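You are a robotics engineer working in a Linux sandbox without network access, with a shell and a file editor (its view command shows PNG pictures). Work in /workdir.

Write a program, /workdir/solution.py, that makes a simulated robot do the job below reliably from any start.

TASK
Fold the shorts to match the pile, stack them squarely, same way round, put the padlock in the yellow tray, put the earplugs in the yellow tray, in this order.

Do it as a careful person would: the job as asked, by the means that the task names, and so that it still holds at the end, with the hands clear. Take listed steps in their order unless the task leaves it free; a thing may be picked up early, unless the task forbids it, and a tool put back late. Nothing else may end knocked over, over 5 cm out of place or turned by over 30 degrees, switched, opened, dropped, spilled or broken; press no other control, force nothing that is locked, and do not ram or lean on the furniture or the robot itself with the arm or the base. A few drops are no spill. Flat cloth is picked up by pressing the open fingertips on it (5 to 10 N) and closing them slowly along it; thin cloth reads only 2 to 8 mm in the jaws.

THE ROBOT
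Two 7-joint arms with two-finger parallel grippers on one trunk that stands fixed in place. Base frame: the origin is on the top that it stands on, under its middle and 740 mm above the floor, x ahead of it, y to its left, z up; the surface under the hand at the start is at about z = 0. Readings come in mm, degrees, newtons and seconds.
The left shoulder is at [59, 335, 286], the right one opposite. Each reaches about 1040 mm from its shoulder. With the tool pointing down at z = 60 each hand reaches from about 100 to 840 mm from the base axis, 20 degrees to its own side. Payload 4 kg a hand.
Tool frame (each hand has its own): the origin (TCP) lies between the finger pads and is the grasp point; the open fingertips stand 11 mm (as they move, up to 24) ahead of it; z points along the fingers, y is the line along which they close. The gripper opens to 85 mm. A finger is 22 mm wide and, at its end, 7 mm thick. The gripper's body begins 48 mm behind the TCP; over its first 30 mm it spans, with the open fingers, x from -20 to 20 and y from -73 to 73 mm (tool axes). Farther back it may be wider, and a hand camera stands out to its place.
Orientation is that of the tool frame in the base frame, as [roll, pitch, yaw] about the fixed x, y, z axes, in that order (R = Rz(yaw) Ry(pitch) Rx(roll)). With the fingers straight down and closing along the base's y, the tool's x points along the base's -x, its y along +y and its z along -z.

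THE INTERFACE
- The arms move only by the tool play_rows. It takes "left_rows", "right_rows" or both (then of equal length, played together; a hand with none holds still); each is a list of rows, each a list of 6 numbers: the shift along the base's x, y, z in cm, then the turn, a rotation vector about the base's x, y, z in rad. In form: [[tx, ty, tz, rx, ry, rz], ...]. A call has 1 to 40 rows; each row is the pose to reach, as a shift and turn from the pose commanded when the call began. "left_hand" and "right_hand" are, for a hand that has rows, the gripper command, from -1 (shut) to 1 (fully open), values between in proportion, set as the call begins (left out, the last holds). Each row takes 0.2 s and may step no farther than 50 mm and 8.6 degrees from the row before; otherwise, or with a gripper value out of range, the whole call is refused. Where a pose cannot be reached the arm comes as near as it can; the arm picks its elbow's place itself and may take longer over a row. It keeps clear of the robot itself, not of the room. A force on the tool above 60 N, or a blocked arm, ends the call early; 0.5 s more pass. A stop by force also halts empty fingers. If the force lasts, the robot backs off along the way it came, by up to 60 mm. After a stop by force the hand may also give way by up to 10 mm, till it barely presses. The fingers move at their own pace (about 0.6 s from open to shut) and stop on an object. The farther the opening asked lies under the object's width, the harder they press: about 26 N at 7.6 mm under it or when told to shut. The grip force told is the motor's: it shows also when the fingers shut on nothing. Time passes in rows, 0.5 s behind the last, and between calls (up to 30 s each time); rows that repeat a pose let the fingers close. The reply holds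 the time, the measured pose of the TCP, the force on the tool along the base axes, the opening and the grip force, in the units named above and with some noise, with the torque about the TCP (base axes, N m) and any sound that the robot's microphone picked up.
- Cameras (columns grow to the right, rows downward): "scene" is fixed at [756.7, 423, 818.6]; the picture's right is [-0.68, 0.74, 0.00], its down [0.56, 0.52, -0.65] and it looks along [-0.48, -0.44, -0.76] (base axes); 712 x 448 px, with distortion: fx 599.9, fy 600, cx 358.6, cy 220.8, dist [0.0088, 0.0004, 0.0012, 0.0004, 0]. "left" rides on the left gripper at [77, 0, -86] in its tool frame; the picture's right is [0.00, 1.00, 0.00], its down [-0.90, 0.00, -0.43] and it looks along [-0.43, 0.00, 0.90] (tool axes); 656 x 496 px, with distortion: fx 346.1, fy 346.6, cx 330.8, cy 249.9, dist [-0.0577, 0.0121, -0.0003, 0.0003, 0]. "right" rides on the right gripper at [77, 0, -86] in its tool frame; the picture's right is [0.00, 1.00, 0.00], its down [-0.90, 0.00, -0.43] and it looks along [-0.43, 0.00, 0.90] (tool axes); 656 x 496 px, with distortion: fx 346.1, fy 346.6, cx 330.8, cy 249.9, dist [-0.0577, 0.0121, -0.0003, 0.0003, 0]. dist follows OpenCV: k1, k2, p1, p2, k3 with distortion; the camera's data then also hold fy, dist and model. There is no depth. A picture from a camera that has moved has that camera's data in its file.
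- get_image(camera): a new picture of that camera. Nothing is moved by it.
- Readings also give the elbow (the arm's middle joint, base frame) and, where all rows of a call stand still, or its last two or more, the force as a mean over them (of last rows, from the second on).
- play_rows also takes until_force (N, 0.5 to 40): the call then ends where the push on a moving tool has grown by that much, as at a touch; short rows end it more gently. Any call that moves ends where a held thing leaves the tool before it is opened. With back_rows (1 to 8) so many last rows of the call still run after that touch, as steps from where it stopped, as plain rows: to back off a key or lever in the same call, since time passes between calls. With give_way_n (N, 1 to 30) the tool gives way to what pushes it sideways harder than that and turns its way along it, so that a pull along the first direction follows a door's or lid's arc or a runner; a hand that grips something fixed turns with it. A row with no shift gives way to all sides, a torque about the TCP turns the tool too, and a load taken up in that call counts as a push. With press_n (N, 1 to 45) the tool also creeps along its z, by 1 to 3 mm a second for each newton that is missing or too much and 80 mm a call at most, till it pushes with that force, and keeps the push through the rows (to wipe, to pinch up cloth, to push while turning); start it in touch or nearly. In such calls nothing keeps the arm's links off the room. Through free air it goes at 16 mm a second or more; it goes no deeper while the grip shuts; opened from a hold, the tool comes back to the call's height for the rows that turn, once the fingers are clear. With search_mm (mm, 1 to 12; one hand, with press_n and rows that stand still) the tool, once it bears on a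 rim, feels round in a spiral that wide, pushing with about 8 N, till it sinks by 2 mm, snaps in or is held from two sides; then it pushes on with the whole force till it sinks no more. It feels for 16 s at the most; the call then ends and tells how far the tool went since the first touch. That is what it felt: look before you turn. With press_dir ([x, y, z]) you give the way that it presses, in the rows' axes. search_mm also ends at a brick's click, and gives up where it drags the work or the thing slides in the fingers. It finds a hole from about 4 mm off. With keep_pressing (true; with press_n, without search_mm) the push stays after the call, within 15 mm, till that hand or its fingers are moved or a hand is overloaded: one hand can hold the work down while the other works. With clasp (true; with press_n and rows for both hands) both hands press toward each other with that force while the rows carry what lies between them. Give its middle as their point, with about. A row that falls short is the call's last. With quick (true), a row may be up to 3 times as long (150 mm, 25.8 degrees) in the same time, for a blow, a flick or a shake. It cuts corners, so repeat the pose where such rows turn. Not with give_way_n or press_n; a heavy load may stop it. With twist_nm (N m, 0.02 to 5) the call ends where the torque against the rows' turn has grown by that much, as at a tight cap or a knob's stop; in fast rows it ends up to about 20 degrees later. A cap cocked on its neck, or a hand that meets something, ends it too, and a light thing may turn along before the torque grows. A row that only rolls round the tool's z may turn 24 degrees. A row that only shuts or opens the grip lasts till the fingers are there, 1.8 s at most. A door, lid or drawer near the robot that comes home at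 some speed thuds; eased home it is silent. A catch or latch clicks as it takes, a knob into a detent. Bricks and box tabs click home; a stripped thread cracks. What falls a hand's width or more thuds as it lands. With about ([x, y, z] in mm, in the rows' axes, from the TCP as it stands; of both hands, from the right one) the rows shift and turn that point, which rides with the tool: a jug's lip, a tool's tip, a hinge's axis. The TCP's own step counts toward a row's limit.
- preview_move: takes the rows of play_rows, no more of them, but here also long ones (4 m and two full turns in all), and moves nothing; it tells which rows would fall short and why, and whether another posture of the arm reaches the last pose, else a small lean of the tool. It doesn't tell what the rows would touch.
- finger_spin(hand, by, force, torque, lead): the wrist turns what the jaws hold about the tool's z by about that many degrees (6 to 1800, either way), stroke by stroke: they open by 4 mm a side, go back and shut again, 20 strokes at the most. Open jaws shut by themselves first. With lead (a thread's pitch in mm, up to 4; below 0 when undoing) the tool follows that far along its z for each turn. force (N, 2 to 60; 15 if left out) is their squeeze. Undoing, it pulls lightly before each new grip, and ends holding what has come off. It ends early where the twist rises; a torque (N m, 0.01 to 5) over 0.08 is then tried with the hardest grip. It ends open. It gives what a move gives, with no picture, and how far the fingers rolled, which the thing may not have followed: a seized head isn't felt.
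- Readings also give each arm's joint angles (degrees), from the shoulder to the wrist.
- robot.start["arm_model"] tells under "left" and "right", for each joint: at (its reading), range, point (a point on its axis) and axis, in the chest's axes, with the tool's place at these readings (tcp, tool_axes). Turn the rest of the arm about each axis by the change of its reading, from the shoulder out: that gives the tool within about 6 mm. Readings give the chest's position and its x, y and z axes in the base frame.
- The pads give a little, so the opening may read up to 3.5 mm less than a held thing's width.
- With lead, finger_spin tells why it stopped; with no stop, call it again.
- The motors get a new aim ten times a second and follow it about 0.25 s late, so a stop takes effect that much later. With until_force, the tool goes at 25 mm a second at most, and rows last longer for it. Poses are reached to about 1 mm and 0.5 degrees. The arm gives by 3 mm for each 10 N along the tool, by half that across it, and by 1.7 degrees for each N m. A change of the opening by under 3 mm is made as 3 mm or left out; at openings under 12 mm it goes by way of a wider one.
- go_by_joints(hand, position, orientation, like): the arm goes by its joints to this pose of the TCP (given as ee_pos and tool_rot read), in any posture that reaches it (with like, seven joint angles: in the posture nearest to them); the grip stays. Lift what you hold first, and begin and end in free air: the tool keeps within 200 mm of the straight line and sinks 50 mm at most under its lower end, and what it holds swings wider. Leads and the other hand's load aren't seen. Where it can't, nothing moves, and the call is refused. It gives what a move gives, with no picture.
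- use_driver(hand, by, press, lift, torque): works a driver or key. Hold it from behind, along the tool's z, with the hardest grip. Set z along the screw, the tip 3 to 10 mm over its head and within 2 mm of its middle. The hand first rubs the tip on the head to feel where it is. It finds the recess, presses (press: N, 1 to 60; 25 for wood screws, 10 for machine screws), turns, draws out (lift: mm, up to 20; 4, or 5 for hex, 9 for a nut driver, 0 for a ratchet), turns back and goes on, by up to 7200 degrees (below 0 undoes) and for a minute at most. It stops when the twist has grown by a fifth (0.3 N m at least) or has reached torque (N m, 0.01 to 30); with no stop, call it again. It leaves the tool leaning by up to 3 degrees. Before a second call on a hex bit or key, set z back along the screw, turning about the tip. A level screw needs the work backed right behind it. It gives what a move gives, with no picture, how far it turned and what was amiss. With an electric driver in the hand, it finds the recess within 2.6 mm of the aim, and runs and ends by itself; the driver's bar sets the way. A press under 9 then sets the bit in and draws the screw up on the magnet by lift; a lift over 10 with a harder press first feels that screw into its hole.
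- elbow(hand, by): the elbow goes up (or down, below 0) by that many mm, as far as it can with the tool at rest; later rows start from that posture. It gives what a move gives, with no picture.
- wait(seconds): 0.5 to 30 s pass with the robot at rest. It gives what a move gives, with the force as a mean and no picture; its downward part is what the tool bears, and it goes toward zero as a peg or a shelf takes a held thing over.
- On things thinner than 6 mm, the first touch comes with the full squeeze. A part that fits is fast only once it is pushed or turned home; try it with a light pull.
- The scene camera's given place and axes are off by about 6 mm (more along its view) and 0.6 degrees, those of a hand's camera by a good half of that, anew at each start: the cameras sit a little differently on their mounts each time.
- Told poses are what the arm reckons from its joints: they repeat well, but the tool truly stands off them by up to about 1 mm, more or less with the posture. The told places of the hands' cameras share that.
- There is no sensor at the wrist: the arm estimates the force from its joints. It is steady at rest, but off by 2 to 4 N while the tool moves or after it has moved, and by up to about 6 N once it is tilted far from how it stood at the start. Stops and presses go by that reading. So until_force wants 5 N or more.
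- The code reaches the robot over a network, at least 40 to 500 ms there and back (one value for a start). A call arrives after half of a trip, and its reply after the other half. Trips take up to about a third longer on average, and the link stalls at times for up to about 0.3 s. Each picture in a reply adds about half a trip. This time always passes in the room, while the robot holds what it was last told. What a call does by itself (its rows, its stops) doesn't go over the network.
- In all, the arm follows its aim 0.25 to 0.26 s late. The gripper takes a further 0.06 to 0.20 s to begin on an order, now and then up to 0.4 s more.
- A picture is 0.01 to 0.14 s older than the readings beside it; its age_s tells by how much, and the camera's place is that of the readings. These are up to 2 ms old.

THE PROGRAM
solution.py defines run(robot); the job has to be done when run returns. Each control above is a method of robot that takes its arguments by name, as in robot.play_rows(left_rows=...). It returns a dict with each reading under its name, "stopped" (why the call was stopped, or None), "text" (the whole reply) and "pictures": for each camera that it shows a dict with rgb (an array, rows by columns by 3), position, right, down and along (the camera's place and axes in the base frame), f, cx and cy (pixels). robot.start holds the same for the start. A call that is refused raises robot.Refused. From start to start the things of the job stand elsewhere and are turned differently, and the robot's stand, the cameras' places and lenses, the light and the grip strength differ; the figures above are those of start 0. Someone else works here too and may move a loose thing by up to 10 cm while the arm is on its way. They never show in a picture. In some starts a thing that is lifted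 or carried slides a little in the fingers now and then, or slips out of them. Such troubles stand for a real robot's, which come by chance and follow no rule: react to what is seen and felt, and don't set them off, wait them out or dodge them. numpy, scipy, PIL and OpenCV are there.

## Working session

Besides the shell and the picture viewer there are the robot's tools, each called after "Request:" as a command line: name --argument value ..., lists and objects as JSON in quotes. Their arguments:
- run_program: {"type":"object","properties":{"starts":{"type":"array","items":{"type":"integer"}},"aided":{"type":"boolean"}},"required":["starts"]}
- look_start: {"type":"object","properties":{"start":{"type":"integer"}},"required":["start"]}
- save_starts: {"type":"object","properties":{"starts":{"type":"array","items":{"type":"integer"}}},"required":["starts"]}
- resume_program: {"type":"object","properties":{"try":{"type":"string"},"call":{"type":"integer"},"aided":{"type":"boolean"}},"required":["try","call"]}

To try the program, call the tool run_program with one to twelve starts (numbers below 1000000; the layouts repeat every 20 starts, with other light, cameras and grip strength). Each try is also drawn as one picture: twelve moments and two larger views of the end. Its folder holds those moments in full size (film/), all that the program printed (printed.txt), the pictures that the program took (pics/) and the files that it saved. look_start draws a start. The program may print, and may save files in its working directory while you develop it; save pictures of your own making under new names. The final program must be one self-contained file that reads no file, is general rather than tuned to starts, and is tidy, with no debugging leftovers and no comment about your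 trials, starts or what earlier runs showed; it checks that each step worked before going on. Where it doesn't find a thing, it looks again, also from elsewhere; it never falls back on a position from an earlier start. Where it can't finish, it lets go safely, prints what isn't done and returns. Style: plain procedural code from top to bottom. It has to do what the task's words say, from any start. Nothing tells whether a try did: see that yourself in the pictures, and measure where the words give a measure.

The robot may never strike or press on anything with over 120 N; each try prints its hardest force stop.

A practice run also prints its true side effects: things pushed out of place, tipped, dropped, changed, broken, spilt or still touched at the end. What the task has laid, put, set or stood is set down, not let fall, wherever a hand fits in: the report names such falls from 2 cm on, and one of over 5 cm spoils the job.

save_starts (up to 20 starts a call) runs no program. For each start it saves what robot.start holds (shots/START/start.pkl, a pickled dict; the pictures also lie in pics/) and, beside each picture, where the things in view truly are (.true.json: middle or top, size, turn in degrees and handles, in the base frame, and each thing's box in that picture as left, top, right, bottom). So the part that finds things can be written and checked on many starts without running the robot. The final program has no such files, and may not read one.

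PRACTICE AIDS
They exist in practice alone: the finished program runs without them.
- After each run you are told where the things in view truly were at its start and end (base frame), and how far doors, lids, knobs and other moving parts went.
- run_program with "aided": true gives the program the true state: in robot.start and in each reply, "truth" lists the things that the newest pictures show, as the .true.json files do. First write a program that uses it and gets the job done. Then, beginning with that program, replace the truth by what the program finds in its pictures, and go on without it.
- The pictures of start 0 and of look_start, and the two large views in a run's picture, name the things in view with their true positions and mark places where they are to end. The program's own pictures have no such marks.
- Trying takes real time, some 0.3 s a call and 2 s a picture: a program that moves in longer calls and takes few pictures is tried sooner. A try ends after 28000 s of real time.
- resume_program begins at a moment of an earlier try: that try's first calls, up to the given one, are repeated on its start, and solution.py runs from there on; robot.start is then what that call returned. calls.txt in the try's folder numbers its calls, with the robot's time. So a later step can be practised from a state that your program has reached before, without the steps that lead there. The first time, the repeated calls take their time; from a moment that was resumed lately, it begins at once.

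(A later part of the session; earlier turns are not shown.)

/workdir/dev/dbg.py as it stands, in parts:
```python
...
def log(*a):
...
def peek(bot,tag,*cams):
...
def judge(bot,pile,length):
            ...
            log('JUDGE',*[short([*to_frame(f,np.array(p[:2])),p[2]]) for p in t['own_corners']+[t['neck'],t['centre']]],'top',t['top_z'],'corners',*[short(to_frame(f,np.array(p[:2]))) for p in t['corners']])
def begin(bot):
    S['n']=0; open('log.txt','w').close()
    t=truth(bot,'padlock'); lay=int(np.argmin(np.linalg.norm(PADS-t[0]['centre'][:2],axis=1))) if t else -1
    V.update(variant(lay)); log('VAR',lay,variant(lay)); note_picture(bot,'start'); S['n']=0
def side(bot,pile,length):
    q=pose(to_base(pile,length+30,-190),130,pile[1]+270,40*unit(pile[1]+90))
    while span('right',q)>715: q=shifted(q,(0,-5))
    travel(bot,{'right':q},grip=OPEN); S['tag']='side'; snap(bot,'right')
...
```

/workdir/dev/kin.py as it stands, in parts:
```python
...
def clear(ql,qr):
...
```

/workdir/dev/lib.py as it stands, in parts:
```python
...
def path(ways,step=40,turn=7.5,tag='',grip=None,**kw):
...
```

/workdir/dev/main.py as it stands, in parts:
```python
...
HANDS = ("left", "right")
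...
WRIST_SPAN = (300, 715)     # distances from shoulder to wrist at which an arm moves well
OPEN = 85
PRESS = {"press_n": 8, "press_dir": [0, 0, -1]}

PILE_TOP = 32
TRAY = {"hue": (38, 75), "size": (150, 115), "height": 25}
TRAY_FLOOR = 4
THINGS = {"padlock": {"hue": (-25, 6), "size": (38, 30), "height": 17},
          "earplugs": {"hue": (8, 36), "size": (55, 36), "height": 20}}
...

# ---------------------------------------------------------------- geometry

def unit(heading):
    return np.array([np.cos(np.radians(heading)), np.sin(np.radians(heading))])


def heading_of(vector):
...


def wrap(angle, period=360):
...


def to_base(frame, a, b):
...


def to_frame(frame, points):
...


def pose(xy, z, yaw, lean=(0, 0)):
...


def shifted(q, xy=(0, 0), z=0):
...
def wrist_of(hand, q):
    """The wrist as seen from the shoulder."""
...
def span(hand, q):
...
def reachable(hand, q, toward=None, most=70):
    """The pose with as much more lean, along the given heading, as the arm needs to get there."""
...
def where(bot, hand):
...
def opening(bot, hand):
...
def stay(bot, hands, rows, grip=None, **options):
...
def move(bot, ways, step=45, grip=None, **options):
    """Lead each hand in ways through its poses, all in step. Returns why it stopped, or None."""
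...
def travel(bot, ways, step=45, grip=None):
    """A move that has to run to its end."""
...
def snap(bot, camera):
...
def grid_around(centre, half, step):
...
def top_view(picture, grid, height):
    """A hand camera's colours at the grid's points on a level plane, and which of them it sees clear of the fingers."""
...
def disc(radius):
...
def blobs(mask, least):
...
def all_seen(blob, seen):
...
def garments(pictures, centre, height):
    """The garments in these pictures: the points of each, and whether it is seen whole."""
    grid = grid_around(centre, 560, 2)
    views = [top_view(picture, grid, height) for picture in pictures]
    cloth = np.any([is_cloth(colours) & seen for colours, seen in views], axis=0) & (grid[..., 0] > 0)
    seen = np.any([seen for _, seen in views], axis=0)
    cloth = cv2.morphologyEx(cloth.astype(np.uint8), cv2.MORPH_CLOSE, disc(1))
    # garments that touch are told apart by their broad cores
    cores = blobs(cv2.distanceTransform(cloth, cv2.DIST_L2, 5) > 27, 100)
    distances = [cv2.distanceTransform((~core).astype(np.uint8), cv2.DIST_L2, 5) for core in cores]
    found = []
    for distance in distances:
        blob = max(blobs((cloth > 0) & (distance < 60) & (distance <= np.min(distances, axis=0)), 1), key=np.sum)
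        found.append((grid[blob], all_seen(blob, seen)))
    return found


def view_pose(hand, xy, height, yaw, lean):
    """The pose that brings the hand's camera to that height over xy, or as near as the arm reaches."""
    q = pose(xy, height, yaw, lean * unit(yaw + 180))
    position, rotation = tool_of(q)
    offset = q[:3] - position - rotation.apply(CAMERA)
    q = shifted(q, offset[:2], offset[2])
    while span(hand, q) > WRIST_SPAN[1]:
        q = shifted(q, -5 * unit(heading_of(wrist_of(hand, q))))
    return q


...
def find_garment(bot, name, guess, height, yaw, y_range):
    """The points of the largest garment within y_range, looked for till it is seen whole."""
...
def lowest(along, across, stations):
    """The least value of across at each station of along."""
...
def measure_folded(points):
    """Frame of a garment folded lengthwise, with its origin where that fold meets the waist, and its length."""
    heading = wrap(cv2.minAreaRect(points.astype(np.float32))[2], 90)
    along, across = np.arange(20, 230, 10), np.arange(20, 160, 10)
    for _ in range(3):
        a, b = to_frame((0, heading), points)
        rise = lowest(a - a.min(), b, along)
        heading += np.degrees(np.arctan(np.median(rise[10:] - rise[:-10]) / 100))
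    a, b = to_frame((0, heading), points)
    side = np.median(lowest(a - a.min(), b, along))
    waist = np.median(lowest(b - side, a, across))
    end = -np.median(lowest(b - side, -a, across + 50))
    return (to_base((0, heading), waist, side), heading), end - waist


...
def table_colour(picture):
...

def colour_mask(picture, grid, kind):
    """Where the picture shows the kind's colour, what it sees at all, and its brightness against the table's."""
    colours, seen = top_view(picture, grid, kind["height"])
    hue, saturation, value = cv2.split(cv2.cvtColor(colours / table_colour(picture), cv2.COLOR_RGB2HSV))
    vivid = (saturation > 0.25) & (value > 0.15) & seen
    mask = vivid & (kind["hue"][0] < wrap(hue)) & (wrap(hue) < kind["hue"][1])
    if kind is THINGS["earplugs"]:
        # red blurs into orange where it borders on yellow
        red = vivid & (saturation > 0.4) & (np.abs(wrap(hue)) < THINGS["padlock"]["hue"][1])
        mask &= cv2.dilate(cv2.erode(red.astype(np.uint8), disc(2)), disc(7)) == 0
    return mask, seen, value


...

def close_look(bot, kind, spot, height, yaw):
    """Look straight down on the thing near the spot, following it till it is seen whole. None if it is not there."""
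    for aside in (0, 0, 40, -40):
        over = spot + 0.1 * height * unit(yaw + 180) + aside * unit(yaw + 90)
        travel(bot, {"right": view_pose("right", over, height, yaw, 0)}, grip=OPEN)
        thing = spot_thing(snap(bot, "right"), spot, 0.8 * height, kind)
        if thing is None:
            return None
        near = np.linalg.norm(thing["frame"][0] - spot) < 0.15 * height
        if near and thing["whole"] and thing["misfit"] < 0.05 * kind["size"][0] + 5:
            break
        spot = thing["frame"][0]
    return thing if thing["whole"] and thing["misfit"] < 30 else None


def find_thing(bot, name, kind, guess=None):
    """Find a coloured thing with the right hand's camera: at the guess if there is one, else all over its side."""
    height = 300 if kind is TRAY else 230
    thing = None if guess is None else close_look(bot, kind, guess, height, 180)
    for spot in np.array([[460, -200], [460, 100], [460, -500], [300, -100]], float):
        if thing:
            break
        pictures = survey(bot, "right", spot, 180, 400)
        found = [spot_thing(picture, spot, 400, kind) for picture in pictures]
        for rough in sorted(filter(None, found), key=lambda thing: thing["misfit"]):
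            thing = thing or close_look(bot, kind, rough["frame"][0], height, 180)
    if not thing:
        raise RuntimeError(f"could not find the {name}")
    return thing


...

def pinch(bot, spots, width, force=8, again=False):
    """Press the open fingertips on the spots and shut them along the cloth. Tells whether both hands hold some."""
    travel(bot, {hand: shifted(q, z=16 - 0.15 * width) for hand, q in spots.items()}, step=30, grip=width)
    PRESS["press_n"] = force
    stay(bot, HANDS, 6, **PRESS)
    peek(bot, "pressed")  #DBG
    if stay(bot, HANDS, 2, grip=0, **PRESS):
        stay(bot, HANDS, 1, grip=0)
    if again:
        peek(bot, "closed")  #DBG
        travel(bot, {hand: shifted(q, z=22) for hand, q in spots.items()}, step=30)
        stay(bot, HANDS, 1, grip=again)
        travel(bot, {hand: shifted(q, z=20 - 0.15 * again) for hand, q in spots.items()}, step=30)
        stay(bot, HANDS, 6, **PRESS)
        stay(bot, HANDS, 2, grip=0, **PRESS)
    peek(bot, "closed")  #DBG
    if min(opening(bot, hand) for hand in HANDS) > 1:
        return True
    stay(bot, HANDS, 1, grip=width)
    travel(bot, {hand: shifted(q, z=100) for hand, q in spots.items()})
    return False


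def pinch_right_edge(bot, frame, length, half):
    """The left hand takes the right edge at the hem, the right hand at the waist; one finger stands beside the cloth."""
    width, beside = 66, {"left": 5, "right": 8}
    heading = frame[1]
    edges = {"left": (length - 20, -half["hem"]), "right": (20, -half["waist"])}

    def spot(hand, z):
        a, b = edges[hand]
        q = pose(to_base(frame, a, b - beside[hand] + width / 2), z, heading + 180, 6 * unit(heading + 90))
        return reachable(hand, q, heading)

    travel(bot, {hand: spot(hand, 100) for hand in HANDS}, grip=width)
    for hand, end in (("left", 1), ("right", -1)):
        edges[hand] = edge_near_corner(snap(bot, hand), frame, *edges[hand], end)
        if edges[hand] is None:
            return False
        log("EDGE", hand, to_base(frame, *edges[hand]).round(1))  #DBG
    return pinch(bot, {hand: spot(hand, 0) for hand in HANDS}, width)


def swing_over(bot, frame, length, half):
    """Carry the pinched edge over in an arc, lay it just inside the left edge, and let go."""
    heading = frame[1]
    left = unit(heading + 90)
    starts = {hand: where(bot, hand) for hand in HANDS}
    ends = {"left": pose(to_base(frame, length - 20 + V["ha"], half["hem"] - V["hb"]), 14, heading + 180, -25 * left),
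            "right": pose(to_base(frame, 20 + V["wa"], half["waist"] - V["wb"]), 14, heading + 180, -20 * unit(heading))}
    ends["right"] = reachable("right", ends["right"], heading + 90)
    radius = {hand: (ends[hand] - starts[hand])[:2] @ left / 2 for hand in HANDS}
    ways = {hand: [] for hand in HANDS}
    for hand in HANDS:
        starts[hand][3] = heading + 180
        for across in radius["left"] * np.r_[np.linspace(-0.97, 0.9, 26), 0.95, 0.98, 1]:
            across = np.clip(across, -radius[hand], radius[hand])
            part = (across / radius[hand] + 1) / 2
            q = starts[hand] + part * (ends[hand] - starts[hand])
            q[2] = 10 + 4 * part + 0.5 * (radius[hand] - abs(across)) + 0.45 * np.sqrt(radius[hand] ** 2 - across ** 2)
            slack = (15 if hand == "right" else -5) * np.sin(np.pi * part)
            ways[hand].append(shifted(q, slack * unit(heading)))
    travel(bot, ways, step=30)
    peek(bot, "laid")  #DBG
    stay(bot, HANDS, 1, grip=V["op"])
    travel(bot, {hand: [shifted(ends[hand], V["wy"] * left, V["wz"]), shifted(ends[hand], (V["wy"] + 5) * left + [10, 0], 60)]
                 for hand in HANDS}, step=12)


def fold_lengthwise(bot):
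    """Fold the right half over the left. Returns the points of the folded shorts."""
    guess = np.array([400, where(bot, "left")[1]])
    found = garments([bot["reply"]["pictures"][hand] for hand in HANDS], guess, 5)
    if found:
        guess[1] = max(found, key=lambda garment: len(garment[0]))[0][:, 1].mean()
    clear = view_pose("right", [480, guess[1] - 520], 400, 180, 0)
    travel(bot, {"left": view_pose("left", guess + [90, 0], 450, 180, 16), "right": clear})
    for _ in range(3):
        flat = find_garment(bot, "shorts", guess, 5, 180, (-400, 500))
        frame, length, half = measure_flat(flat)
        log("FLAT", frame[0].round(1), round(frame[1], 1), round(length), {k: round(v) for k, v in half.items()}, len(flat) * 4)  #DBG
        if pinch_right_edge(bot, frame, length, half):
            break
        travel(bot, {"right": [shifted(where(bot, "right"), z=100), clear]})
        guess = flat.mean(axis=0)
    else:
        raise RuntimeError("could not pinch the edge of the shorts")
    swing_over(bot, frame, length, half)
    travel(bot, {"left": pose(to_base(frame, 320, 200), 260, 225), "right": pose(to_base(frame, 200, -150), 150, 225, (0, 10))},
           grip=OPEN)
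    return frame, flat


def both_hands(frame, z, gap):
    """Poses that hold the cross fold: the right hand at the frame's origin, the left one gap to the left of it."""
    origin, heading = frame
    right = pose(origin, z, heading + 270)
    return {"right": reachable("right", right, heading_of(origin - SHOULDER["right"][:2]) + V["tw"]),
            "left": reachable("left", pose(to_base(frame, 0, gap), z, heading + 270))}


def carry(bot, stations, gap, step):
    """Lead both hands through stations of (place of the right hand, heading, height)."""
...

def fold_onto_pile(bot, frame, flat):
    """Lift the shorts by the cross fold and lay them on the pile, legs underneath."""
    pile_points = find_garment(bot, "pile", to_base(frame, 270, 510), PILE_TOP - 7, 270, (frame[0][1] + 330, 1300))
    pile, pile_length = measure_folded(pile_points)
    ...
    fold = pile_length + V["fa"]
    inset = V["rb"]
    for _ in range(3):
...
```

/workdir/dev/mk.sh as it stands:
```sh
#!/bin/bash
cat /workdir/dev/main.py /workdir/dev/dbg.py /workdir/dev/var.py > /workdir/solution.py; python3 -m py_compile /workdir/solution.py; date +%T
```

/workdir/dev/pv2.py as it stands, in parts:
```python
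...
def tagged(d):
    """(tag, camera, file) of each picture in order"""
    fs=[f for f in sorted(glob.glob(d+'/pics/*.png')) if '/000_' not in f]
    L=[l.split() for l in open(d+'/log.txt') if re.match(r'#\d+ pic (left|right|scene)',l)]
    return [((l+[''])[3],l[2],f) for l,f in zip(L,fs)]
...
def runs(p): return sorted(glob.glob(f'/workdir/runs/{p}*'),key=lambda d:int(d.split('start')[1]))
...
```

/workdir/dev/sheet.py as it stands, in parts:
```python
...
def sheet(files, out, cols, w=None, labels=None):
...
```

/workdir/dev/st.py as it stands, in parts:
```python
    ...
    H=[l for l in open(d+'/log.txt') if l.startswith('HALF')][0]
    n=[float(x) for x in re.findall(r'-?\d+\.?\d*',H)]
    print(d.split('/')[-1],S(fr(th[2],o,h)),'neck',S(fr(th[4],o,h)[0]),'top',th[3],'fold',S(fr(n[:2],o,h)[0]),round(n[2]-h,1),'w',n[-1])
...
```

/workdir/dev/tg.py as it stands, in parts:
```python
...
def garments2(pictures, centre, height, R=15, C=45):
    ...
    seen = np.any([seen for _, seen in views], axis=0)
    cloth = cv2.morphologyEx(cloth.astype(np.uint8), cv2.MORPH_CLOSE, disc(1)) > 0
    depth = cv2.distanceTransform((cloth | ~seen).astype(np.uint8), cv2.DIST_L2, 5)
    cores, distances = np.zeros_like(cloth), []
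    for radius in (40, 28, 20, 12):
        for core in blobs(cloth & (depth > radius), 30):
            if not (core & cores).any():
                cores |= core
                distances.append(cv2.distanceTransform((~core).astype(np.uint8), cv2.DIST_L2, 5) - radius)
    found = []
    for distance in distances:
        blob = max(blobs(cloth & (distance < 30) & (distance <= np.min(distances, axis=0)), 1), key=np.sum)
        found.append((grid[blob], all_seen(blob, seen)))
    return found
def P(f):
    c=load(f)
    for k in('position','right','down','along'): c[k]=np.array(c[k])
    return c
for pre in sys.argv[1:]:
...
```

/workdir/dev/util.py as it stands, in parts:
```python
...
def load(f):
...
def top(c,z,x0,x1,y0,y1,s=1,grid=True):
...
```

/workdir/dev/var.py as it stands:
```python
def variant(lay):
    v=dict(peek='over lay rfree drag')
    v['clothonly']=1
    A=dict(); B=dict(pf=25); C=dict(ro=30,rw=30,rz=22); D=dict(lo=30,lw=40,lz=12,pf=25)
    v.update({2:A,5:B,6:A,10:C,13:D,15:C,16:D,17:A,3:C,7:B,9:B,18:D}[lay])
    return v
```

```bash
cd /workdir; python3 - <<'EOF'
s=open('dev/main.py').read()
def rep(a,b):
    global s
    assert s.count(a)==1,(s.count(a),a)
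    s=s.replace(a,b)
def between(a,b,new):
    global s
    i=s.index(a); j=s.index(b,i) if b else len(s)
    s=s[:i]+new+s[j:]
rep('''PRESS = {"press_n": 8, "press_dir": [0, 0, -1]}
''','''DOWN = [0, 0, -1]
''')
between('TRAY = {"hue"','\n\n# ---------------------------------------------------------------- geometry','''TRAY = {"hues": [(38, 75)], "size": (150, 115), "height": 25}
TRAY_FLOOR = 4
THINGS = {"padlock": {"hues": [(-25, 6)], "size": (38, 30), "height": 17},      # its red body
          "earplugs": {"hues": [(8, 36), (8, 75)], "size": (55, 36), "height": 20}}  # orange, yellowish in glare
SHACKLE = 35                # how far it stands out from the padlock's body
CARRY = 42                  # height at which a thing just clears the tray's rim
''')
between('    cloth = cv2.morphologyEx(cloth.astype(np.uint8), cv2.MORPH_CLOSE, disc(1))','def view_pose','''    cloth = cv2.morphologyEx(cloth.astype(np.uint8), cv2.MORPH_CLOSE, disc(1)) > 0
    # garments that touch are told apart by their broad cores
    depth = cv2.distanceTransform((cloth | ~seen).astype(np.uint8), cv2.DIST_L2, 5)
    cores, distances = np.zeros_like(cloth), []
    for radius in (40, 28, 20, 12):
        for core in blobs(cloth & (depth > radius), 30):
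            if not (core & cores).any():
                cores |= core
                distances.append(cv2.distanceTransform((~core).astype(np.uint8), cv2.DIST_L2, 5) - radius)
    found = []
    for distance in distances:
        for blob in blobs(cloth & (distance < 30) & (distance <= np.min(distances, axis=0)), 2000):
            found.append((grid[blob], all_seen(blob, seen)))
    return found


''')
rep('''    while span(hand, q) > WRIST_SPAN[1]:
        q = shifted(q, -5 * unit(heading_of(wrist_of(hand, q))))
''','''    for _ in range(150):
        if span(hand, q) <= WRIST_SPAN[1]:
            break
        q = shifted(q, -5 * unit(heading_of(wrist_of(hand, q))))
''')
rep('''with its origin where that fold meets the waist, and its length."""''','''with its origin where that fold meets the waist; its length and width."""''')
rep('''    return (to_base((0, heading), waist, side), heading), end - waist
''','''    return (to_base((0, heading), waist, side), heading), end - waist, b.max() - side
''')
between('def colour_mask','def close_look','''def colour_masks(picture, grid, kind):
    """Where the picture shows each of the kind's hues, what it sees at all, and its brightness against the table's."""
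    colours, seen = top_view(picture, grid, kind["height"])
    hue, saturation, value = cv2.split(cv2.cvtColor(colours / table_colour(picture), cv2.COLOR_RGB2HSV))
    vivid = (saturation > 0.25) & (value > 0.15) & seen
    if kind is THINGS["earplugs"]:
        # red blurs into orange where it borders on yellow
        red = vivid & (saturation > 0.4) & (np.abs(wrap(hue)) < 6)
        vivid &= cv2.dilate(cv2.erode(red.astype(np.uint8), disc(2)), disc(7)) == 0
    masks = [vivid & (low < wrap(hue)) & (wrap(hue) < high) for low, high in kind["hues"]]
    return [cv2.morphologyEx(mask.astype(np.uint8), cv2.MORPH_CLOSE, disc(2)) for mask in masks], seen, value


def spot_thing(picture, centre, half, kind):
    """The patch of the kind's colour that is nearest to its size, as a dict, or None."""
    grid = grid_around(centre, half, 1)
    masks, seen, value = colour_masks(picture, grid, kind)
    found = []
    for blob in [blob for mask in masks for blob in blobs(mask, 120)]:
        hull = cv2.convexHull(grid[blob].astype(np.float32))
        middle, size, heading = cv2.minAreaRect(hull)
        fill = cv2.contourArea(hull) / max(size[0] * size[1], 1)
        if size[0] < size[1]:
            size, heading = size[::-1], heading + 90
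        found.append({"body": np.array(middle), "frame": (np.array(middle), heading), "size": np.array(size),
                      "whole": all_seen(blob, seen),
                      "misfit": np.abs(np.subtract(size, kind["size"])).max() + 40 * max(0.92 - fill, 0)})
    thing = min(found, key=lambda thing: thing["misfit"], default=None)
    if thing and kind is THINGS["padlock"]:
        # its frame takes in the shackle, the darkest stretch beside the body, and points along it
        middle, heading = thing["frame"]
        shade = {}
        for turn in (0, 90, 180, 270):
            a, b = to_frame((middle, heading + turn), grid)
            shade[turn] = np.percentile(np.where(seen, value, 1)[(a > 25) & (a < 48) & (np.abs(b) < 15)], 25)
        turn = min(shade, key=shade.get)
        thing["frame"] = (middle + SHACKLE / 2 * unit(heading + turn), heading + turn)
        thing["size"] = thing["size"][::-1 if turn % 180 else 1] + [SHACKLE, 0]
    return thing


''')
rep('''        near = np.linalg.norm(thing["frame"][0] - spot) < 0.15 * height''','''        near = np.linalg.norm(thing["body"] - spot) < 0.15 * height''')
rep('''        spot = thing["frame"][0]
    return thing if''','''        spot = thing["body"]
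    return thing if''')
rep('''close_look(bot, kind, rough["frame"][0], height, 180)''','''close_look(bot, kind, rough["body"], height, 180)''')
between('def pinch(bot','def pinch_right_edge','''def pinch(bot, spots, width, force):
    """Press the open fingertips on the spots and shut them along the cloth. Tells whether both hands hold some."""
    travel(bot, {hand: shifted(q, z=16 - 0.15 * width) for hand, q in spots.items()}, step=30, grip=width)
    stay(bot, HANDS, 6, press_n=force, press_dir=DOWN)
    if stay(bot, HANDS, 2, grip=0, press_n=force, press_dir=DOWN):
        stay(bot, HANDS, 1, grip=0)
    peek(bot, "closed")  #DBG
    if min(opening(bot, hand) for hand in HANDS) > 1:
        return True
    stay(bot, HANDS, 1, grip=width)
    travel(bot, {hand: shifted(q, z=100) for hand, q in spots.items()})
    return False


''')
rep('for hand in HANDS}, width)','for hand in HANDS}, width, 8)')
rep('length - 20 + V["ha"], half["hem"] - V["hb"]','length - V["ha"], half["hem"] - V["hb"]')
rep('20 + V["wa"], half["waist"] - V["wb"]','V["wa"], half["waist"] - V["wb"]')
rep('grip=V["op"]','grip=24')
rep('''[shifted(ends[hand], V["wy"] * left, V["wz"]), shifted(ends[hand], (V["wy"] + 5) * left + [10, 0], 60)]''','''[shifted(ends[hand], 15 * left, 14), shifted(ends[hand], 20 * left + [10, 0], 60)]''')
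rep('''Returns the points of the folded shorts."""''','''Returns the frame, half width and area that the shorts had."""''')
rep('''    return frame, flat
''','''    return frame, half["hem"], len(flat)
''')
rep('+ V["tw"])','+ 8)')
between('def fold_onto_pile',None,'''def find_pile(bot, frame, width):
    """Frame, length and width of the pile, which lies to the left of the shorts and is as wide as half of them."""
    guess = to_base(frame, 270, 510)
    for _ in range(3):
        points = find_garment(bot, "pile", guess, PILE_TOP - 7, 270, (frame[0][1] + 330, 1300))
        pile = measure_folded(points)
        log("PILE", pile[0][0].round(1), *np.round([pile[0][1], *pile[1:]], 1), len(points) * 4)  #DBG
        if abs(pile[2] - width) < 30:
            return pile
        guess = points.mean(axis=0) - [0, 50]
    raise RuntimeError("could not make out the pile")


def pinch_cross_fold(bot, frame, area, fold):
    """Pinch the halved shorts so far from the waist. Returns the right hand's frame, the hands' gap and the shorts' width."""
    for _ in range(3):
        points = find_garment(bot, "shorts", to_base(frame, 240, 150), 8, 270, (-400, frame[0][1] + 300))
        shorts, _, width = measure_folded(points)
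        a, b = to_frame(shorts, points)
        gap = -lowest(a, -b, [fold - 35])[0] - 45 - INSET
        log("HALF", shorts[0].round(1), round(shorts[1], 1), round(_, 1), round(len(points) / area, 3), round(gap + INSET), b.max().round())  #DBG
        if not 0.45 < len(points) / area < 0.62:
            raise RuntimeError("the lengthwise fold did not come out")
        held = to_base(shorts, fold, INSET), shorts[1]
        travel(bot, both_hands(held, 100, gap), grip=OPEN)
        if pinch(bot, both_hands(held, 0, gap), OPEN, 10):
            return held, gap, width
        travel(bot, {"right": pose(to_base(frame, 200, -150), 150, 225, (0, 10))})
    raise RuntimeError("could not pinch the shorts at the cross fold")


def lay_on_pile(bot, held, gap, fold, goal):
    """Lift the shorts by the cross fold and lay them down, legs underneath, with the right hand's pinch at the goal frame."""
    start, heading = held[0], goal[1]
    ahead, left, back = unit(heading), unit(heading + 90), unit(held[1] + 180)
    hang, touch, low = fold + V["hg"], fold + V["tc"], PILE_TOP + 14
    carry(bot, [(start, held[1], 60), (start + 40 * back, held[1], 170), (start + 80 * back, held[1], hang)], gap - 3, 25)
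    gap -= SLACK
    peek(bot, "hang")  #DBG

    # the right arm lays its end down as near to the goal as it reaches
    for short in range(0, 500, 5):
        landing = goal[0] - short * unit(heading + 45)
        q = both_hands((landing, heading), low, gap)["right"]
        if span("right", q) <= WRIST_SPAN[1] and np.linalg.norm(q[4:]) <= 68:
            break
    run_up = min(V["ru"], (landing[0] - 190) / ahead[0])
    log("DRAG", short, round(run_up))  #DBG
    carry(bot, [(landing - run_up * ahead, heading, hang)], gap, 25)
    stay(bot, HANDS, 3)
    peek(bot, "over")  #DBG
    way_down = [(landing - (run_up + part * (15 - run_up)) * ahead + np.interp(part, [0, 0.3, 1], [0, V["sk"], 0]) * left,
                 heading, touch + part * (low + 4 - touch)) for part in np.linspace(0, 1, 11)]
    carry(bot, way_down + [(landing, heading, low)], gap, 20)
    peek(bot, "lay")  #DBG
    here = where(bot, "right")
    stay(bot, ["right"], 1, grip=44)
    travel(bot, {"right": [shifted(here, 14 * ahead, 10), shifted(here, 14 * ahead - 30 * left, 70)]}, step=15)
    travel(bot, {"right": pose((450, start[1] - 140), 250, 225, (0, 10))}, grip=OPEN)
    peek(bot, "rfree")  #DBG

    # the left hand draws them the rest of the way
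    end = reachable("left", pose(to_base(goal, 0, gap), low, heading + 270))
    travel(bot, {"left": end}, step=12)
    peek(bot, "drag")  #DBG
    stay(bot, ["left"], 1, grip=30)
    travel(bot, {"left": [reachable("left", shifted(end, 35 * ahead, z)) for z in (22, 70)]}, step=15)


def press_cross_fold(bot, pile, length, width):
    """Press the fold flat with the open fingertips."""
    for part in (0.67, 0.22):
        on = reachable("left", pose(to_base(pile, length - 15, part * width), PILE_TOP + 12, pile[1] + 180))
        above = reachable("left", shifted(on, z=70))
        travel(bot, {"left": [above, on]}, step=35, grip=OPEN)
        stay(bot, ["left"], 6, press_n=12, press_dir=DOWN)
        move(bot, {"left": above}, step=35)


def fold_and_stack(bot, frame, half_width, area):
    """Fold the halved shorts to the pile's length and lay them squarely on it."""
    pile, length, width = find_pile(bot, frame, half_width)
    fold = length + V["fa"]
    held, gap, own_width = pinch_cross_fold(bot, frame, area, fold)
    side = (half_width - own_width) / 2 + V["gb"]
    lay_on_pile(bot, held, gap, fold, (to_base(pile, length - V["ga"], side + INSET + SLACK), pile[1]))
    press_cross_fold(bot, pile, length, width)
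    stack = find_garment(bot, "stack", to_base(pile, length / 2, width / 2), PILE_TOP + 5, 270, (frame[0][1] + 250, 1300))
    a, b = to_frame(pile, stack)
    log("STACK", *np.round([a.min(), a.max() - length, b.min(), b.max() - width]))  #DBG
    judge(bot, pile, length)  #DBG
    if max(-a.min(), a.max() - length, -b.min(), b.max() - width) > 45:
        raise RuntimeError("the shorts do not lie squarely on the pile")


# ---------------------------------------------------------------- the small things

def yaw_near(heading):
    """Of the two yaws that are alike for a grip, the one that leaves the camera on the side away from the robot."""
    return 190 + wrap(heading - 190, 180)


def outside(tray, points):
    """How far the points lie outside the tray's rim."""
    a, b = to_frame(tray["frame"], points)
    return np.maximum(np.abs(a) - TRAY["size"][0] / 2, np.abs(b) - TRAY["size"][1] / 2)


def choose_grip(thing, tray, blocked):
    """Pose and width of a grip across the thing, or along it if the fingers have no room for that."""
    middle, heading = thing["frame"]
    across = pose(thing["body"], 3, yaw_near(heading)), thing["size"][1]
    along = pose(middle, 3, yaw_near(heading + 90)), thing["size"][0]
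    room = []
    for q, width in (across, along):
        fingers = np.array([to_base((q[:2], q[3]), a, b * (width / 2 + 16)) for a in (-11, 11) for b in (-1, 1)])
        room.append(np.abs(outside(tray, fingers)).min())
    log("ROOM", np.round(room), blocked)  #DBG
    return along if (room[0] < min(3, room[1])) != blocked else across


def let_go(bot, width):
    stay(bot, ["right"], 1, grip=width)
    here = where(bot, "right")
    travel(bot, {"right": shifted(here, z=110 - here[2])}, step=25)


def tray_is_at(picture, tray):
    """Whether the yellow in this picture still matches the tray's known place."""
    grid = grid_around(tray["frame"][0], 200, 1)
    masks, seen, _ = colour_masks(picture, grid, TRAY)
    yellow = max(blobs(masks[0], 500), key=np.sum, default=np.zeros_like(seen))
    beyond = outside(tray, grid)
    log("TRAYAT", (yellow.sum() / max((seen & (beyond < 0)).sum(), 1)).round(2), ((yellow & (beyond > 10)).sum() / max(yellow.sum(), 1)).round(3))  #DBG
    return yellow.sum() > 0.4 * (seen & (beyond < 0)).sum() and (yellow & (beyond > 10)).sum() < 0.03 * yellow.sum()


def take_to_tray(bot, thing, grasp, tray, side):
    """Carry the gripped thing just over the rim and set it down across one half of the tray."""
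    middle, heading = thing["frame"]
    long_way = 45 + wrap(tray["frame"][1] - 45, 180)
    yaw = yaw_near(grasp[3] + long_way + 90 - heading)
    slot = tray["frame"][0] + 28 * side * unit(long_way), heading + yaw - grasp[3]
    place = pose(to_base(slot, *to_frame(thing["frame"], grasp[:2])), TRAY_FLOOR + grasp[2], yaw)
    if move(bot, {"right": shifted(grasp, z=CARRY - grasp[2])}, step=15):
        return
    if move(bot, {"right": shifted(place, z=CARRY - place[2])}, step=25):
        return
    if not tray_is_at(snap(bot, "right"), tray):
        # it goes back to where it lay, so that the tray can be looked for
        place = grasp
        if move(bot, {"right": shifted(grasp, z=CARRY - grasp[2])}, step=25):
            return
    move(bot, {"right": place}, step=8, until_force=8)


def put_in_tray(bot, name, side, tray_spot=None):
    """Put the thing in the tray's half away from the robot or to its left (side 1), or the other (-1). Returns the tray's place."""
    kind = THINGS[name]
    guess, blocked = None, False
    for _ in range(8):
        tray = find_thing(bot, "tray", TRAY, tray_spot)
        thing = find_thing(bot, name, kind, guess)
        tray_spot, guess = tray["body"], thing["body"]
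        log("THING", name, guess.round(1), round(thing["frame"][1]), thing["size"].round(), round(thing["misfit"]), "TRAY", tray_spot.round(1), round(tray["frame"][1]), tray["size"].round())  #DBG
        if outside(tray, thing["frame"][0]) < -16:
            return tray_spot
        grasp, width = choose_grip(thing, tray, blocked)
        travel(bot, {"right": [shifted(grasp, z=100), shifted(grasp, z=45)]}, grip=min(width + 18, OPEN))
        again = spot_thing(snap(bot, "right"), guess, 100, kind)
        log("AGAIN", again and (again["body"] - guess).round(1), again and again["size"].round())  #DBG
        if again is None or np.linalg.norm(again["body"] - guess) > 20:
            continue
        if move(bot, {"right": grasp}, step=10, until_force=8):
            blocked = not blocked
            let_go(bot, None)
            continue
        stay(bot, ["right"], 1, grip=0)
        if abs(opening(bot, "right") - width) < 10:
            take_to_tray(bot, thing, grasp, tray, side)
            guess = where(bot, "right")[:2]
        let_go(bot, min(width + 12, OPEN))
    raise RuntimeError(f"could not get the {name} into the tray")


# ---------------------------------------------------------------- the job

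def stand_down(bot):
    """Set down whatever the hands hold, let go and lift them clear."""
    poses = {hand: where(bot, hand) for hand in HANDS}
    holding = [hand for hand in HANDS if opening(bot, hand) > 1 and bot["reply"][hand + "_gripper_force"] > 8]
    if holding:
        move(bot, {hand: shifted(poses[hand], z=8 - poses[hand][2]) for hand in holding}, step=15, until_force=8)
        for hand in holding:
            stay(bot, [hand], 1, grip=min(opening(bot, hand) + 20, OPEN))
    for hand in HANDS:
        here = where(bot, hand)
        move(bot, {hand: reachable(hand, shifted(here, z=max(180 - here[2], 0)))}, step=25)


def run(robot):
    bot = {"robot": robot, "reply": robot.start}
    begin(bot)  #DBG
    to_do = ["fold the shorts and stack them", "put the padlock in the tray", "put the earplugs in the tray"]
    try:
        fold_and_stack(bot, *fold_lengthwise(bot))
        if V.get("clothonly"): return  #DBG
        to_do.pop(0)
        tray_spot = put_in_tray(bot, "padlock", 1)
        to_do.pop(0)
        put_in_tray(bot, "earplugs", -1, tray_spot)
        print("Done.")
    except (RuntimeError, robot.Refused) as trouble:
        print(f"Stopped: {trouble}. Not done: {'; '.join(to_do)}.")
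        stand_down(bot)
''')
rep('PILE_TOP = 32\n','''PILE_TOP = 32
INSET = 38                  # from the lengthwise fold to the right hand's pinch at the cross fold
SLACK = 18                  # how much the hands close in while they carry the shorts
''')
open('dev/main.py','w').write(s)

d=open('dev/dbg.py').read()
d=d[:d.index('def side(')]
import re
d=re.sub(r'V=dict\(.*\)\n','V=dict(ha=26,hb=34,wa=16,wb=38,fa=3,ga=33,gb=-4,ru=260,sk=35,hg=0,tc=-28)\n',d,1)
d=d.replace("def begin(bot):\n","def begin(bot):\n    import resource; resource.setrlimit(resource.RLIMIT_CPU,(900,900))\n")
open('dev/dbg.py','w').write(d)
open('dev/var.py','w').write('''def variant(lay):
    return dict(peek='lay drag')
''')
EOF
cat > dev/clean.py <<'EOF'
import re,sys
s=open('/workdir/dev/main.py').read()
V=eval(re.search(r'V=(dict\(.*\))\n',open('/workdir/dev/dbg.py').read()).group(1))
s=''.join(l for l in s.splitlines(True) if '#DBG' not in l)
s=re.sub(r'V\["(\w+)"\]',lambda m:str(V[m.group(1)]),s).replace('+ -','- ').replace(' + 0,',',')
open(sys.argv[1],'w').write(s)
EOF
python3 dev/clean.py dev/clean_out.py; python3 -m pyflakes dev/clean_out.py 2>&1 | head; python3 -m py_compile dev/clean_out.py; wc -l dev/clean_out.py; awk 'length>130' dev/clean_out.py | wc -l; bash dev/mk.sh
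```

```text
python3.13: No module named pyflakes
695 dev/clean_out.py
1
04:38:21<stdin>:345: DeprecationWarning: 'count' is passed as positional argument
```

```bash
cd /workdir; cat > dev/undef.py <<'EOF'
import sys,symtable,builtins,ast
src=open(sys.argv[1]).read(); top=symtable.symtable(src,'x','exec')
G={s.get_name() for s in top.get_symbols() if s.is_assigned() or s.is_imported() or s.is_namespace()}|set(dir(builtins)); used=set()
def walk(t):
    for s in t.get_symbols():
        if s.is_referenced() and (s.is_global() or t is top):
            used.add(s.get_name())
            if s.get_name() not in G: print('UNDEFINED',t.get_name(),s.get_name())
        if t is not top and s.is_local() and not s.is_referenced() and s.get_name() not in('_','.0') and not any(s.get_name() in [x.get_name() for x in c.get_symbols()] for c in t.get_children()): print('unused local',t.get_name(),s.get_name())
    for c in t.get_children(): walk(c)
walk(top); print('unused globals',G-used-set(dir(builtins)))
EOF
python3 dev/undef.py dev/clean_out.py; python3 dev/undef.py solution.py | head -5
cat > dev/tt.py <<'EOF'
import sys,glob,re,json,numpy as np,cv2
sys.path.insert(0,'/workdir/dev')
from util import load
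from pv2 import runs
exec(open('/workdir/dev/main.py').read())
def log(*a): print('    ',*a)
def P(f):
    c=load(f)
    for k in('position','right','down','along'): c[k]=np.array(c[k])
    return c
for d in runs('013'):
    L=open(d+'/log.txt').read().split('\n'); fs=[f for f in sorted(glob.glob(d+'/pics/*.png')) if '/000_' not in f]
    k=0; s=''
    for l in L:
        if re.match(r'#\d+ pic (left|right|scene)',l): k+=1
        if l.startswith('THING'):
            n=[float(x) for x in re.findall(r'-?\d+\.?\d*',l)]; name=l.split()[1]
            t=spot_thing(P(fs[k-1]),np.array(n[:2]),184,THINGS[name]); tray={'frame':(np.array(n[5:7]),n[7])}
            s+=f" {name[0]}{(t['body']-n[:2]).round()}{t['size'].round()}{outside(tray,t['frame'][0]):.0f}"
        if l.startswith('TRAYAT'):
            log=lambda *a: globals().__setitem__('s',s+' T'+str(a[1:]).replace('np.float64',''))
            tray_is_at(P(fs[k-1]),tray)
    print(d[-7:],s.replace('. ',',').replace('.]',']'))
EOF
python3 dev/tt.py
```

```text
unused local stay rows
unused local move here
unused local move facing
unused local blobs least
unused local blobs labels
unused local blobs stats
unused local garments height
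unused local find_garment y_range
unused local lowest along
unused local lowest across
unused local measure_flat points
unused local measure_flat end
unused local pinch_right_edge spot
unused local carry gap
unused local carry poses
unused local lay_on_pile touch
unused local choose_grip q
unused local choose_grip width
unused local take_to_tray middle
unused local stand_down poses
unused globals {'run'}
unused local stay rows
unused local move here
unused local move facing
unused local blobs least
unused local blobs labels
start20 
start21 
start23  p[-0, 0][68,39]88 T((0.94), (0.0)) p[0,0][67,36]-49 e[-0, 0][56,37]87 T((0.66), (0.0)) e[-0, 0][58,37]-44
start24 
start27  p[0,0][68,38]108 T((1.11), (0.0)) p[-0, 0][66,36]-49 e[-0,-0][56,37]128 T((0.8), (0.0)) e[0,1][57,38]-46
start28  p[0,0][66,37]159 T((0.81), (0.0)) p[ 0,-0][65,34]-43 e[-0,-0][54,37]58 T((0.78), (0.0)) e[ 0,-0][62,37]-42
start29  p[-0, 0][68,39]137 T((0.92), (0.0)) p[ 0,-0][66,36]-43 e[0,0][56,37]59 T((0.89), (0.0)) e[ 0,-1][57,38]-50
start31  p[0,0][68,39]101 T((0.83), (0.0)) p[-0, 0][66,36]-49 e[-0,-0][56,37]107 T((0.79), (0.0)) e[0,1][59,38]-46
start32  p[0,0][67,37]100 T((0.84), (0.0)) p[1,0][65,35]-49 e[-0, 0][55,36]108 T((0.85), (0.0)) e[-0,-0][56,37]-44
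start34  p[0,0][68,38]60 T((0.94), (0.0)) p[-0, 0][66,36]-16 e[ 0,-0][55,37]135 e[ 0,-0][55,37]75 T((0.66), (0.0)) e[-0, 0][58,38]-42
start37  p[0,0][68,39]70 T((0.91), (0.0)) p[1,1][66,35]-47 e[-0,-0][56,37]152 e[-0, 0][56,37]90 T((0.91), (0.0)) e[-0, 0][57,38]-46
start38  p[-0, 0][68,38]90 T((1.08), (0.0)) p[0,0][67,36]-44 e[ 0,-0][56,37]103 T((0.77), (0.0)) e[ 0,-1][57,38]-50
```

```bash
cd /workdir; for s in 34 37; do echo == $s; sed -n '/STACK/,$p' runs/013_start$s/log.txt | grep -E "TOBJ|THING|TRAYAT|pick_up|put_in|let_go|stopped" | sed -E 's/ j\[[^]]*\] e\[[^]]*\]//g' | cut -c1-170; done
```

```text
== 34
THING padlock [520.5 -85.5] 135 [33. 38.] TRAY [373.5 -93.5] 0 [150. 116.]
#68 t122.9 pick_up r [519.6,-85.4,48.1] [135,0,0] F[2.8,0.9,-0.6] o56.4 g0.0
#70 t126.0 pick_up r [520.5,-84.9,2.1] [135,0,0] F[0.9,-1.6,-1.2] o56.4 g0.1
#71 t127.9 pick_up r [520.6,-85.0,2.6] [135,0,0] F[1.1,-1.6,-1.6] o38.1 g42.5
#72 t129.3 pick_up r [520.5,-85.3,39.0] [135,0,0] F[0.9,-0.4,-0.5] o38.1 g42.5
#73 t134.2 put_in_tray r [401.3,-76.2,38.7] [-90,0,0] F[1.8,-0.7,-2.0] o38.1 g42.8
   TOBJ padlock [402.0, -87.0, 45.0] 180.0 0
TRAYAT 0.94 0.0
#75 t136.7 put_in_tray r [401.4,-75.9,6.9] [-90,0,0] F[3.1,0.5,-3.0] o38.1 g42.9
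#76 t138.1 let_go r [401.3,-75.8,7.0] [-90,0,0] F[3.1,0.5,-2.3] o50.0 g0.1
#77 t139.9 let_go r [401.8,-75.7,110.7] [-90,0,0] F[0.3,1.1,-2.6] o50.0 g0.1
   TOBJ padlock [402.0, -87.0, 13.0] -180.0 0
THING padlock [396.4 -70.4] 270 [31. 36.] TRAY [373.5 -93.5] 0 [150. 116.]
THING earplugs [ 584.  -196.5] 135 [55. 37.] TRAY [374.  -93.5] 180 [151. 116.]
#88 t156.8 pick_up r [583.4,-196.3,47.4] [135,0,0] F[2.3,1.8,-2.0] o54.8 g0.0
   TOBJ earplugs [529.0, -173.0, 10.0] 43.0 0
THING earplugs [ 523.8 -171.3] 133 [55. 37.] TRAY [374.  -93.5] 180 [151. 116.]
#94 t164.6 pick_up r [524.2,-171.3,48.4] [133,0,0] F[1.8,1.0,-1.7] o54.8 g0.0
#96 t167.7 pick_up r [523.3,-172.0,2.8] [133,0,0] F[1.6,1.7,-1.1] o54.8 g0.1
#97 t169.1 pick_up r [523.5,-171.9,2.7] [133,0,0] F[2.3,1.6,-1.0] o36.5 g43.1
#98 t170.7 pick_up r [524.4,-171.1,39.0] [133,0,0] F[2.6,0.1,-0.6] o36.5 g42.8
#99 t175.7 put_in_tray r [345.7,-93.2,38.9] [-90,0,0] F[2.2,1.3,-2.4] o36.5 g43.2
   TOBJ earplugs [346.0, -89.0, 46.0] 179.0 0
TRAYAT 0.65 0.0
#101 t178.3 put_in_tray r [345.7,-94.0,6.7] [-90,0,0] F[2.8,0.1,-0.2] o36.5 g42.9
#102 t179.7 let_go r [345.9,-94.0,6.9] [-90,0,0] F[2.8,0.0,-0.3] o48.9 g0.1
#103 t182.3 let_go r [345.7,-93.9,109.5] [-90,0,0] F[2.0,-0.9,-2.0] o48.9 g0.0
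   TOBJ padlock [404.0, -87.0, 13.0] -178.0 0
   TOBJ earplugs [346.0, -90.0, 14.0] 179.0 0
THING earplugs [340.7 -88.5] 90 [57. 38.] TRAY [374.  -93.5] 180 [151. 116.]
== 37
THING padlock [ 519.5 -215.6] 437 [33. 39.] TRAY [ 378.  -195.5] 180 [151. 116.]
#68 t108.9 pick_up r [519.8,-215.1,47.6] [-103,0,0] F[-0.4,-0.6,1.7] o57.2 g0.1
#70 t111.5 pick_up r [519.4,-216.3,2.6] [-103,0,0] F[-0.2,-0.1,1.6] o57.2 g0.2
#71 t113.2 pick_up r [519.6,-216.6,3.0] [-103,0,0] F[-0.5,-0.3,1.6] o38.0 g43.4
#72 t114.4 pick_up r [519.4,-215.3,39.3] [-102,0,0] F[-0.3,-0.7,-0.6] o38.0 g43.5
#73 t116.0 put_in_tray r [405.7,-213.3,39.0] [-90,0,0] F[-0.7,0.0,0.8] o38.0 g44.0
   TOBJ padlock [405.0, -194.0, 44.0] 0.0 0
TRAYAT 0.92 0.0
#75 t118.1 put_in_tray r [406.6,-212.4,6.9] [-90,0,0] F[-1.1,-0.2,0.8] o38.0 g43.5
#76 t119.1 let_go r [406.6,-212.4,6.9] [-90,0,0] F[-0.8,-0.3,0.7] o50.7 g0.0
#77 t120.7 let_go r [406.2,-212.7,110.8] [-90,0,0] F[-0.4,-0.8,0.4] o50.7 g0.2
   TOBJ padlock [407.0, -194.0, 13.0] 0.0 0
THING padlock [ 405.1 -210.9] 450 [31. 35.] TRAY [ 378.  -195.5] 180 [151. 116.]
THING earplugs [ 605.7 -202.8] 152 [56. 37.] TRAY [ 378.5 -195.5] 180 [151. 116.]
#88 t132.9 pick_up r [606.2,-202.1,48.2] [151,0,0] F[-0.2,0.1,1.5] o54.9 g0.1
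   TOBJ earplugs [564.0, -216.0, 10.0] -110.0 0
   TOBJ earplugs [544.0, -224.0, 10.0] -106.0 0
THING earplugs [ 543.2 -224.9] 163 [56. 37.] TRAY [ 378.5 -195.5] 180 [151. 116.]
#94 t137.9 pick_up r [543.8,-224.2,48.0] [163,0,0] F[-1.3,-0.4,0.9] o54.9 g0.1
#96 t140.5 pick_up r [543.2,-225.3,2.8] [163,0,0] F[-1.3,0.0,1.2] o54.9 g0.0
#97 t141.7 pick_up r [543.3,-225.1,2.7] [163,0,0] F[-1.5,-0.1,1.5] o35.9 g43.7
#98 t142.8 pick_up r [543.4,-224.8,39.2] [163,0,0] F[-0.3,-0.9,-0.2] o35.9 g43.8
#99 t146.7 put_in_tray r [350.2,-196.3,39.3] [-90,0,0] F[-1.2,1.1,1.0] o35.9 g43.9
   TOBJ earplugs [350.0, -196.0, 47.0] 0.0 0
TRAYAT 0.81 0.0
#101 t148.8 put_in_tray r [350.3,-195.0,6.7] [-90,0,0] F[-1.4,0.6,2.1] o35.9 g43.6
#102 t149.9 let_go r [350.3,-195.1,6.7] [-90,0,0] F[-1.3,0.5,1.8] o49.7 g0.1
#103 t151.5 let_go r [350.5,-195.4,110.6] [-90,0,0] F[-0.3,-0.9,0.2] o49.7 g0.0
   TOBJ padlock [408.0, -194.0, 13.0] -1.0 0
   TOBJ earplugs [350.0, -195.0, 14.0] 0.0 0
THING earplugs [ 349.3 -196.5] 90 [57. 38.] TRAY [ 378.5 -195.5] 180 [151. 116.]
```

```bash
cd /workdir; cat > dev/tp.py <<'EOF'
import sys,glob,re,json,numpy as np,cv2
sys.path.insert(0,'/workdir/dev')
from util import load
from pv2 import runs
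from sheet import sheet
exec(open('/workdir/dev/main.py').read())
def P(f):
    c=load(f)
    for k in('position','right','down','along'): c[k]=np.array(c[k])
    return c
ims=[];lab=[]
for d in sum([runs(p) for p in sys.argv[1:]],[]):
    L=open(d+'/log.txt').read().split('\n'); fs=[f for f in sorted(glob.glob(d+'/pics/*.png')) if '/000_' not in f]
    k=0
    for l in L:
        if re.match(r'#\d+ pic (left|right|scene)',l): k+=1
        if l.startswith('THING padlock'):
            n=[float(x) for x in re.findall(r'-?\d+\.?\d*',l)]; pic=P(fs[k-1]); kind=THINGS['padlock']
            t=spot_thing(pic,np.array(n[:2]),184,kind)
            grid=grid_around(t['body'],70,1); m,seen,value=colour_masks(pic,grid,kind)
            sh=[]
            for turn in(0,90,180,270):
                a,b=to_frame((t['body'],t['frame'][1]+turn),grid); sh.append(np.percentile(np.where(seen,value,1)[(a>25)&(a<48)&(np.abs(b)<15)],25))
            im=top_view(pic,grid_around(t['body'],70,.5),17)[0][:,:,::-1].clip(0,255).astype('u1').copy()
            u=unit(t['frame'][1]); cv2.line(im,(140,140),(int(140+40*u[1]),int(140+40*u[0])),(0,255,0),2)
            ims.append(im); lab.append(d.split('start')[1]+' '+' '.join(f'{x:.2f}' for x in sh))
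sheet(ims,'/workdir/dev/s.jpg',6,labels=lab)
EOF
python3 dev/tp.py 013
```

```text
(no output)
```

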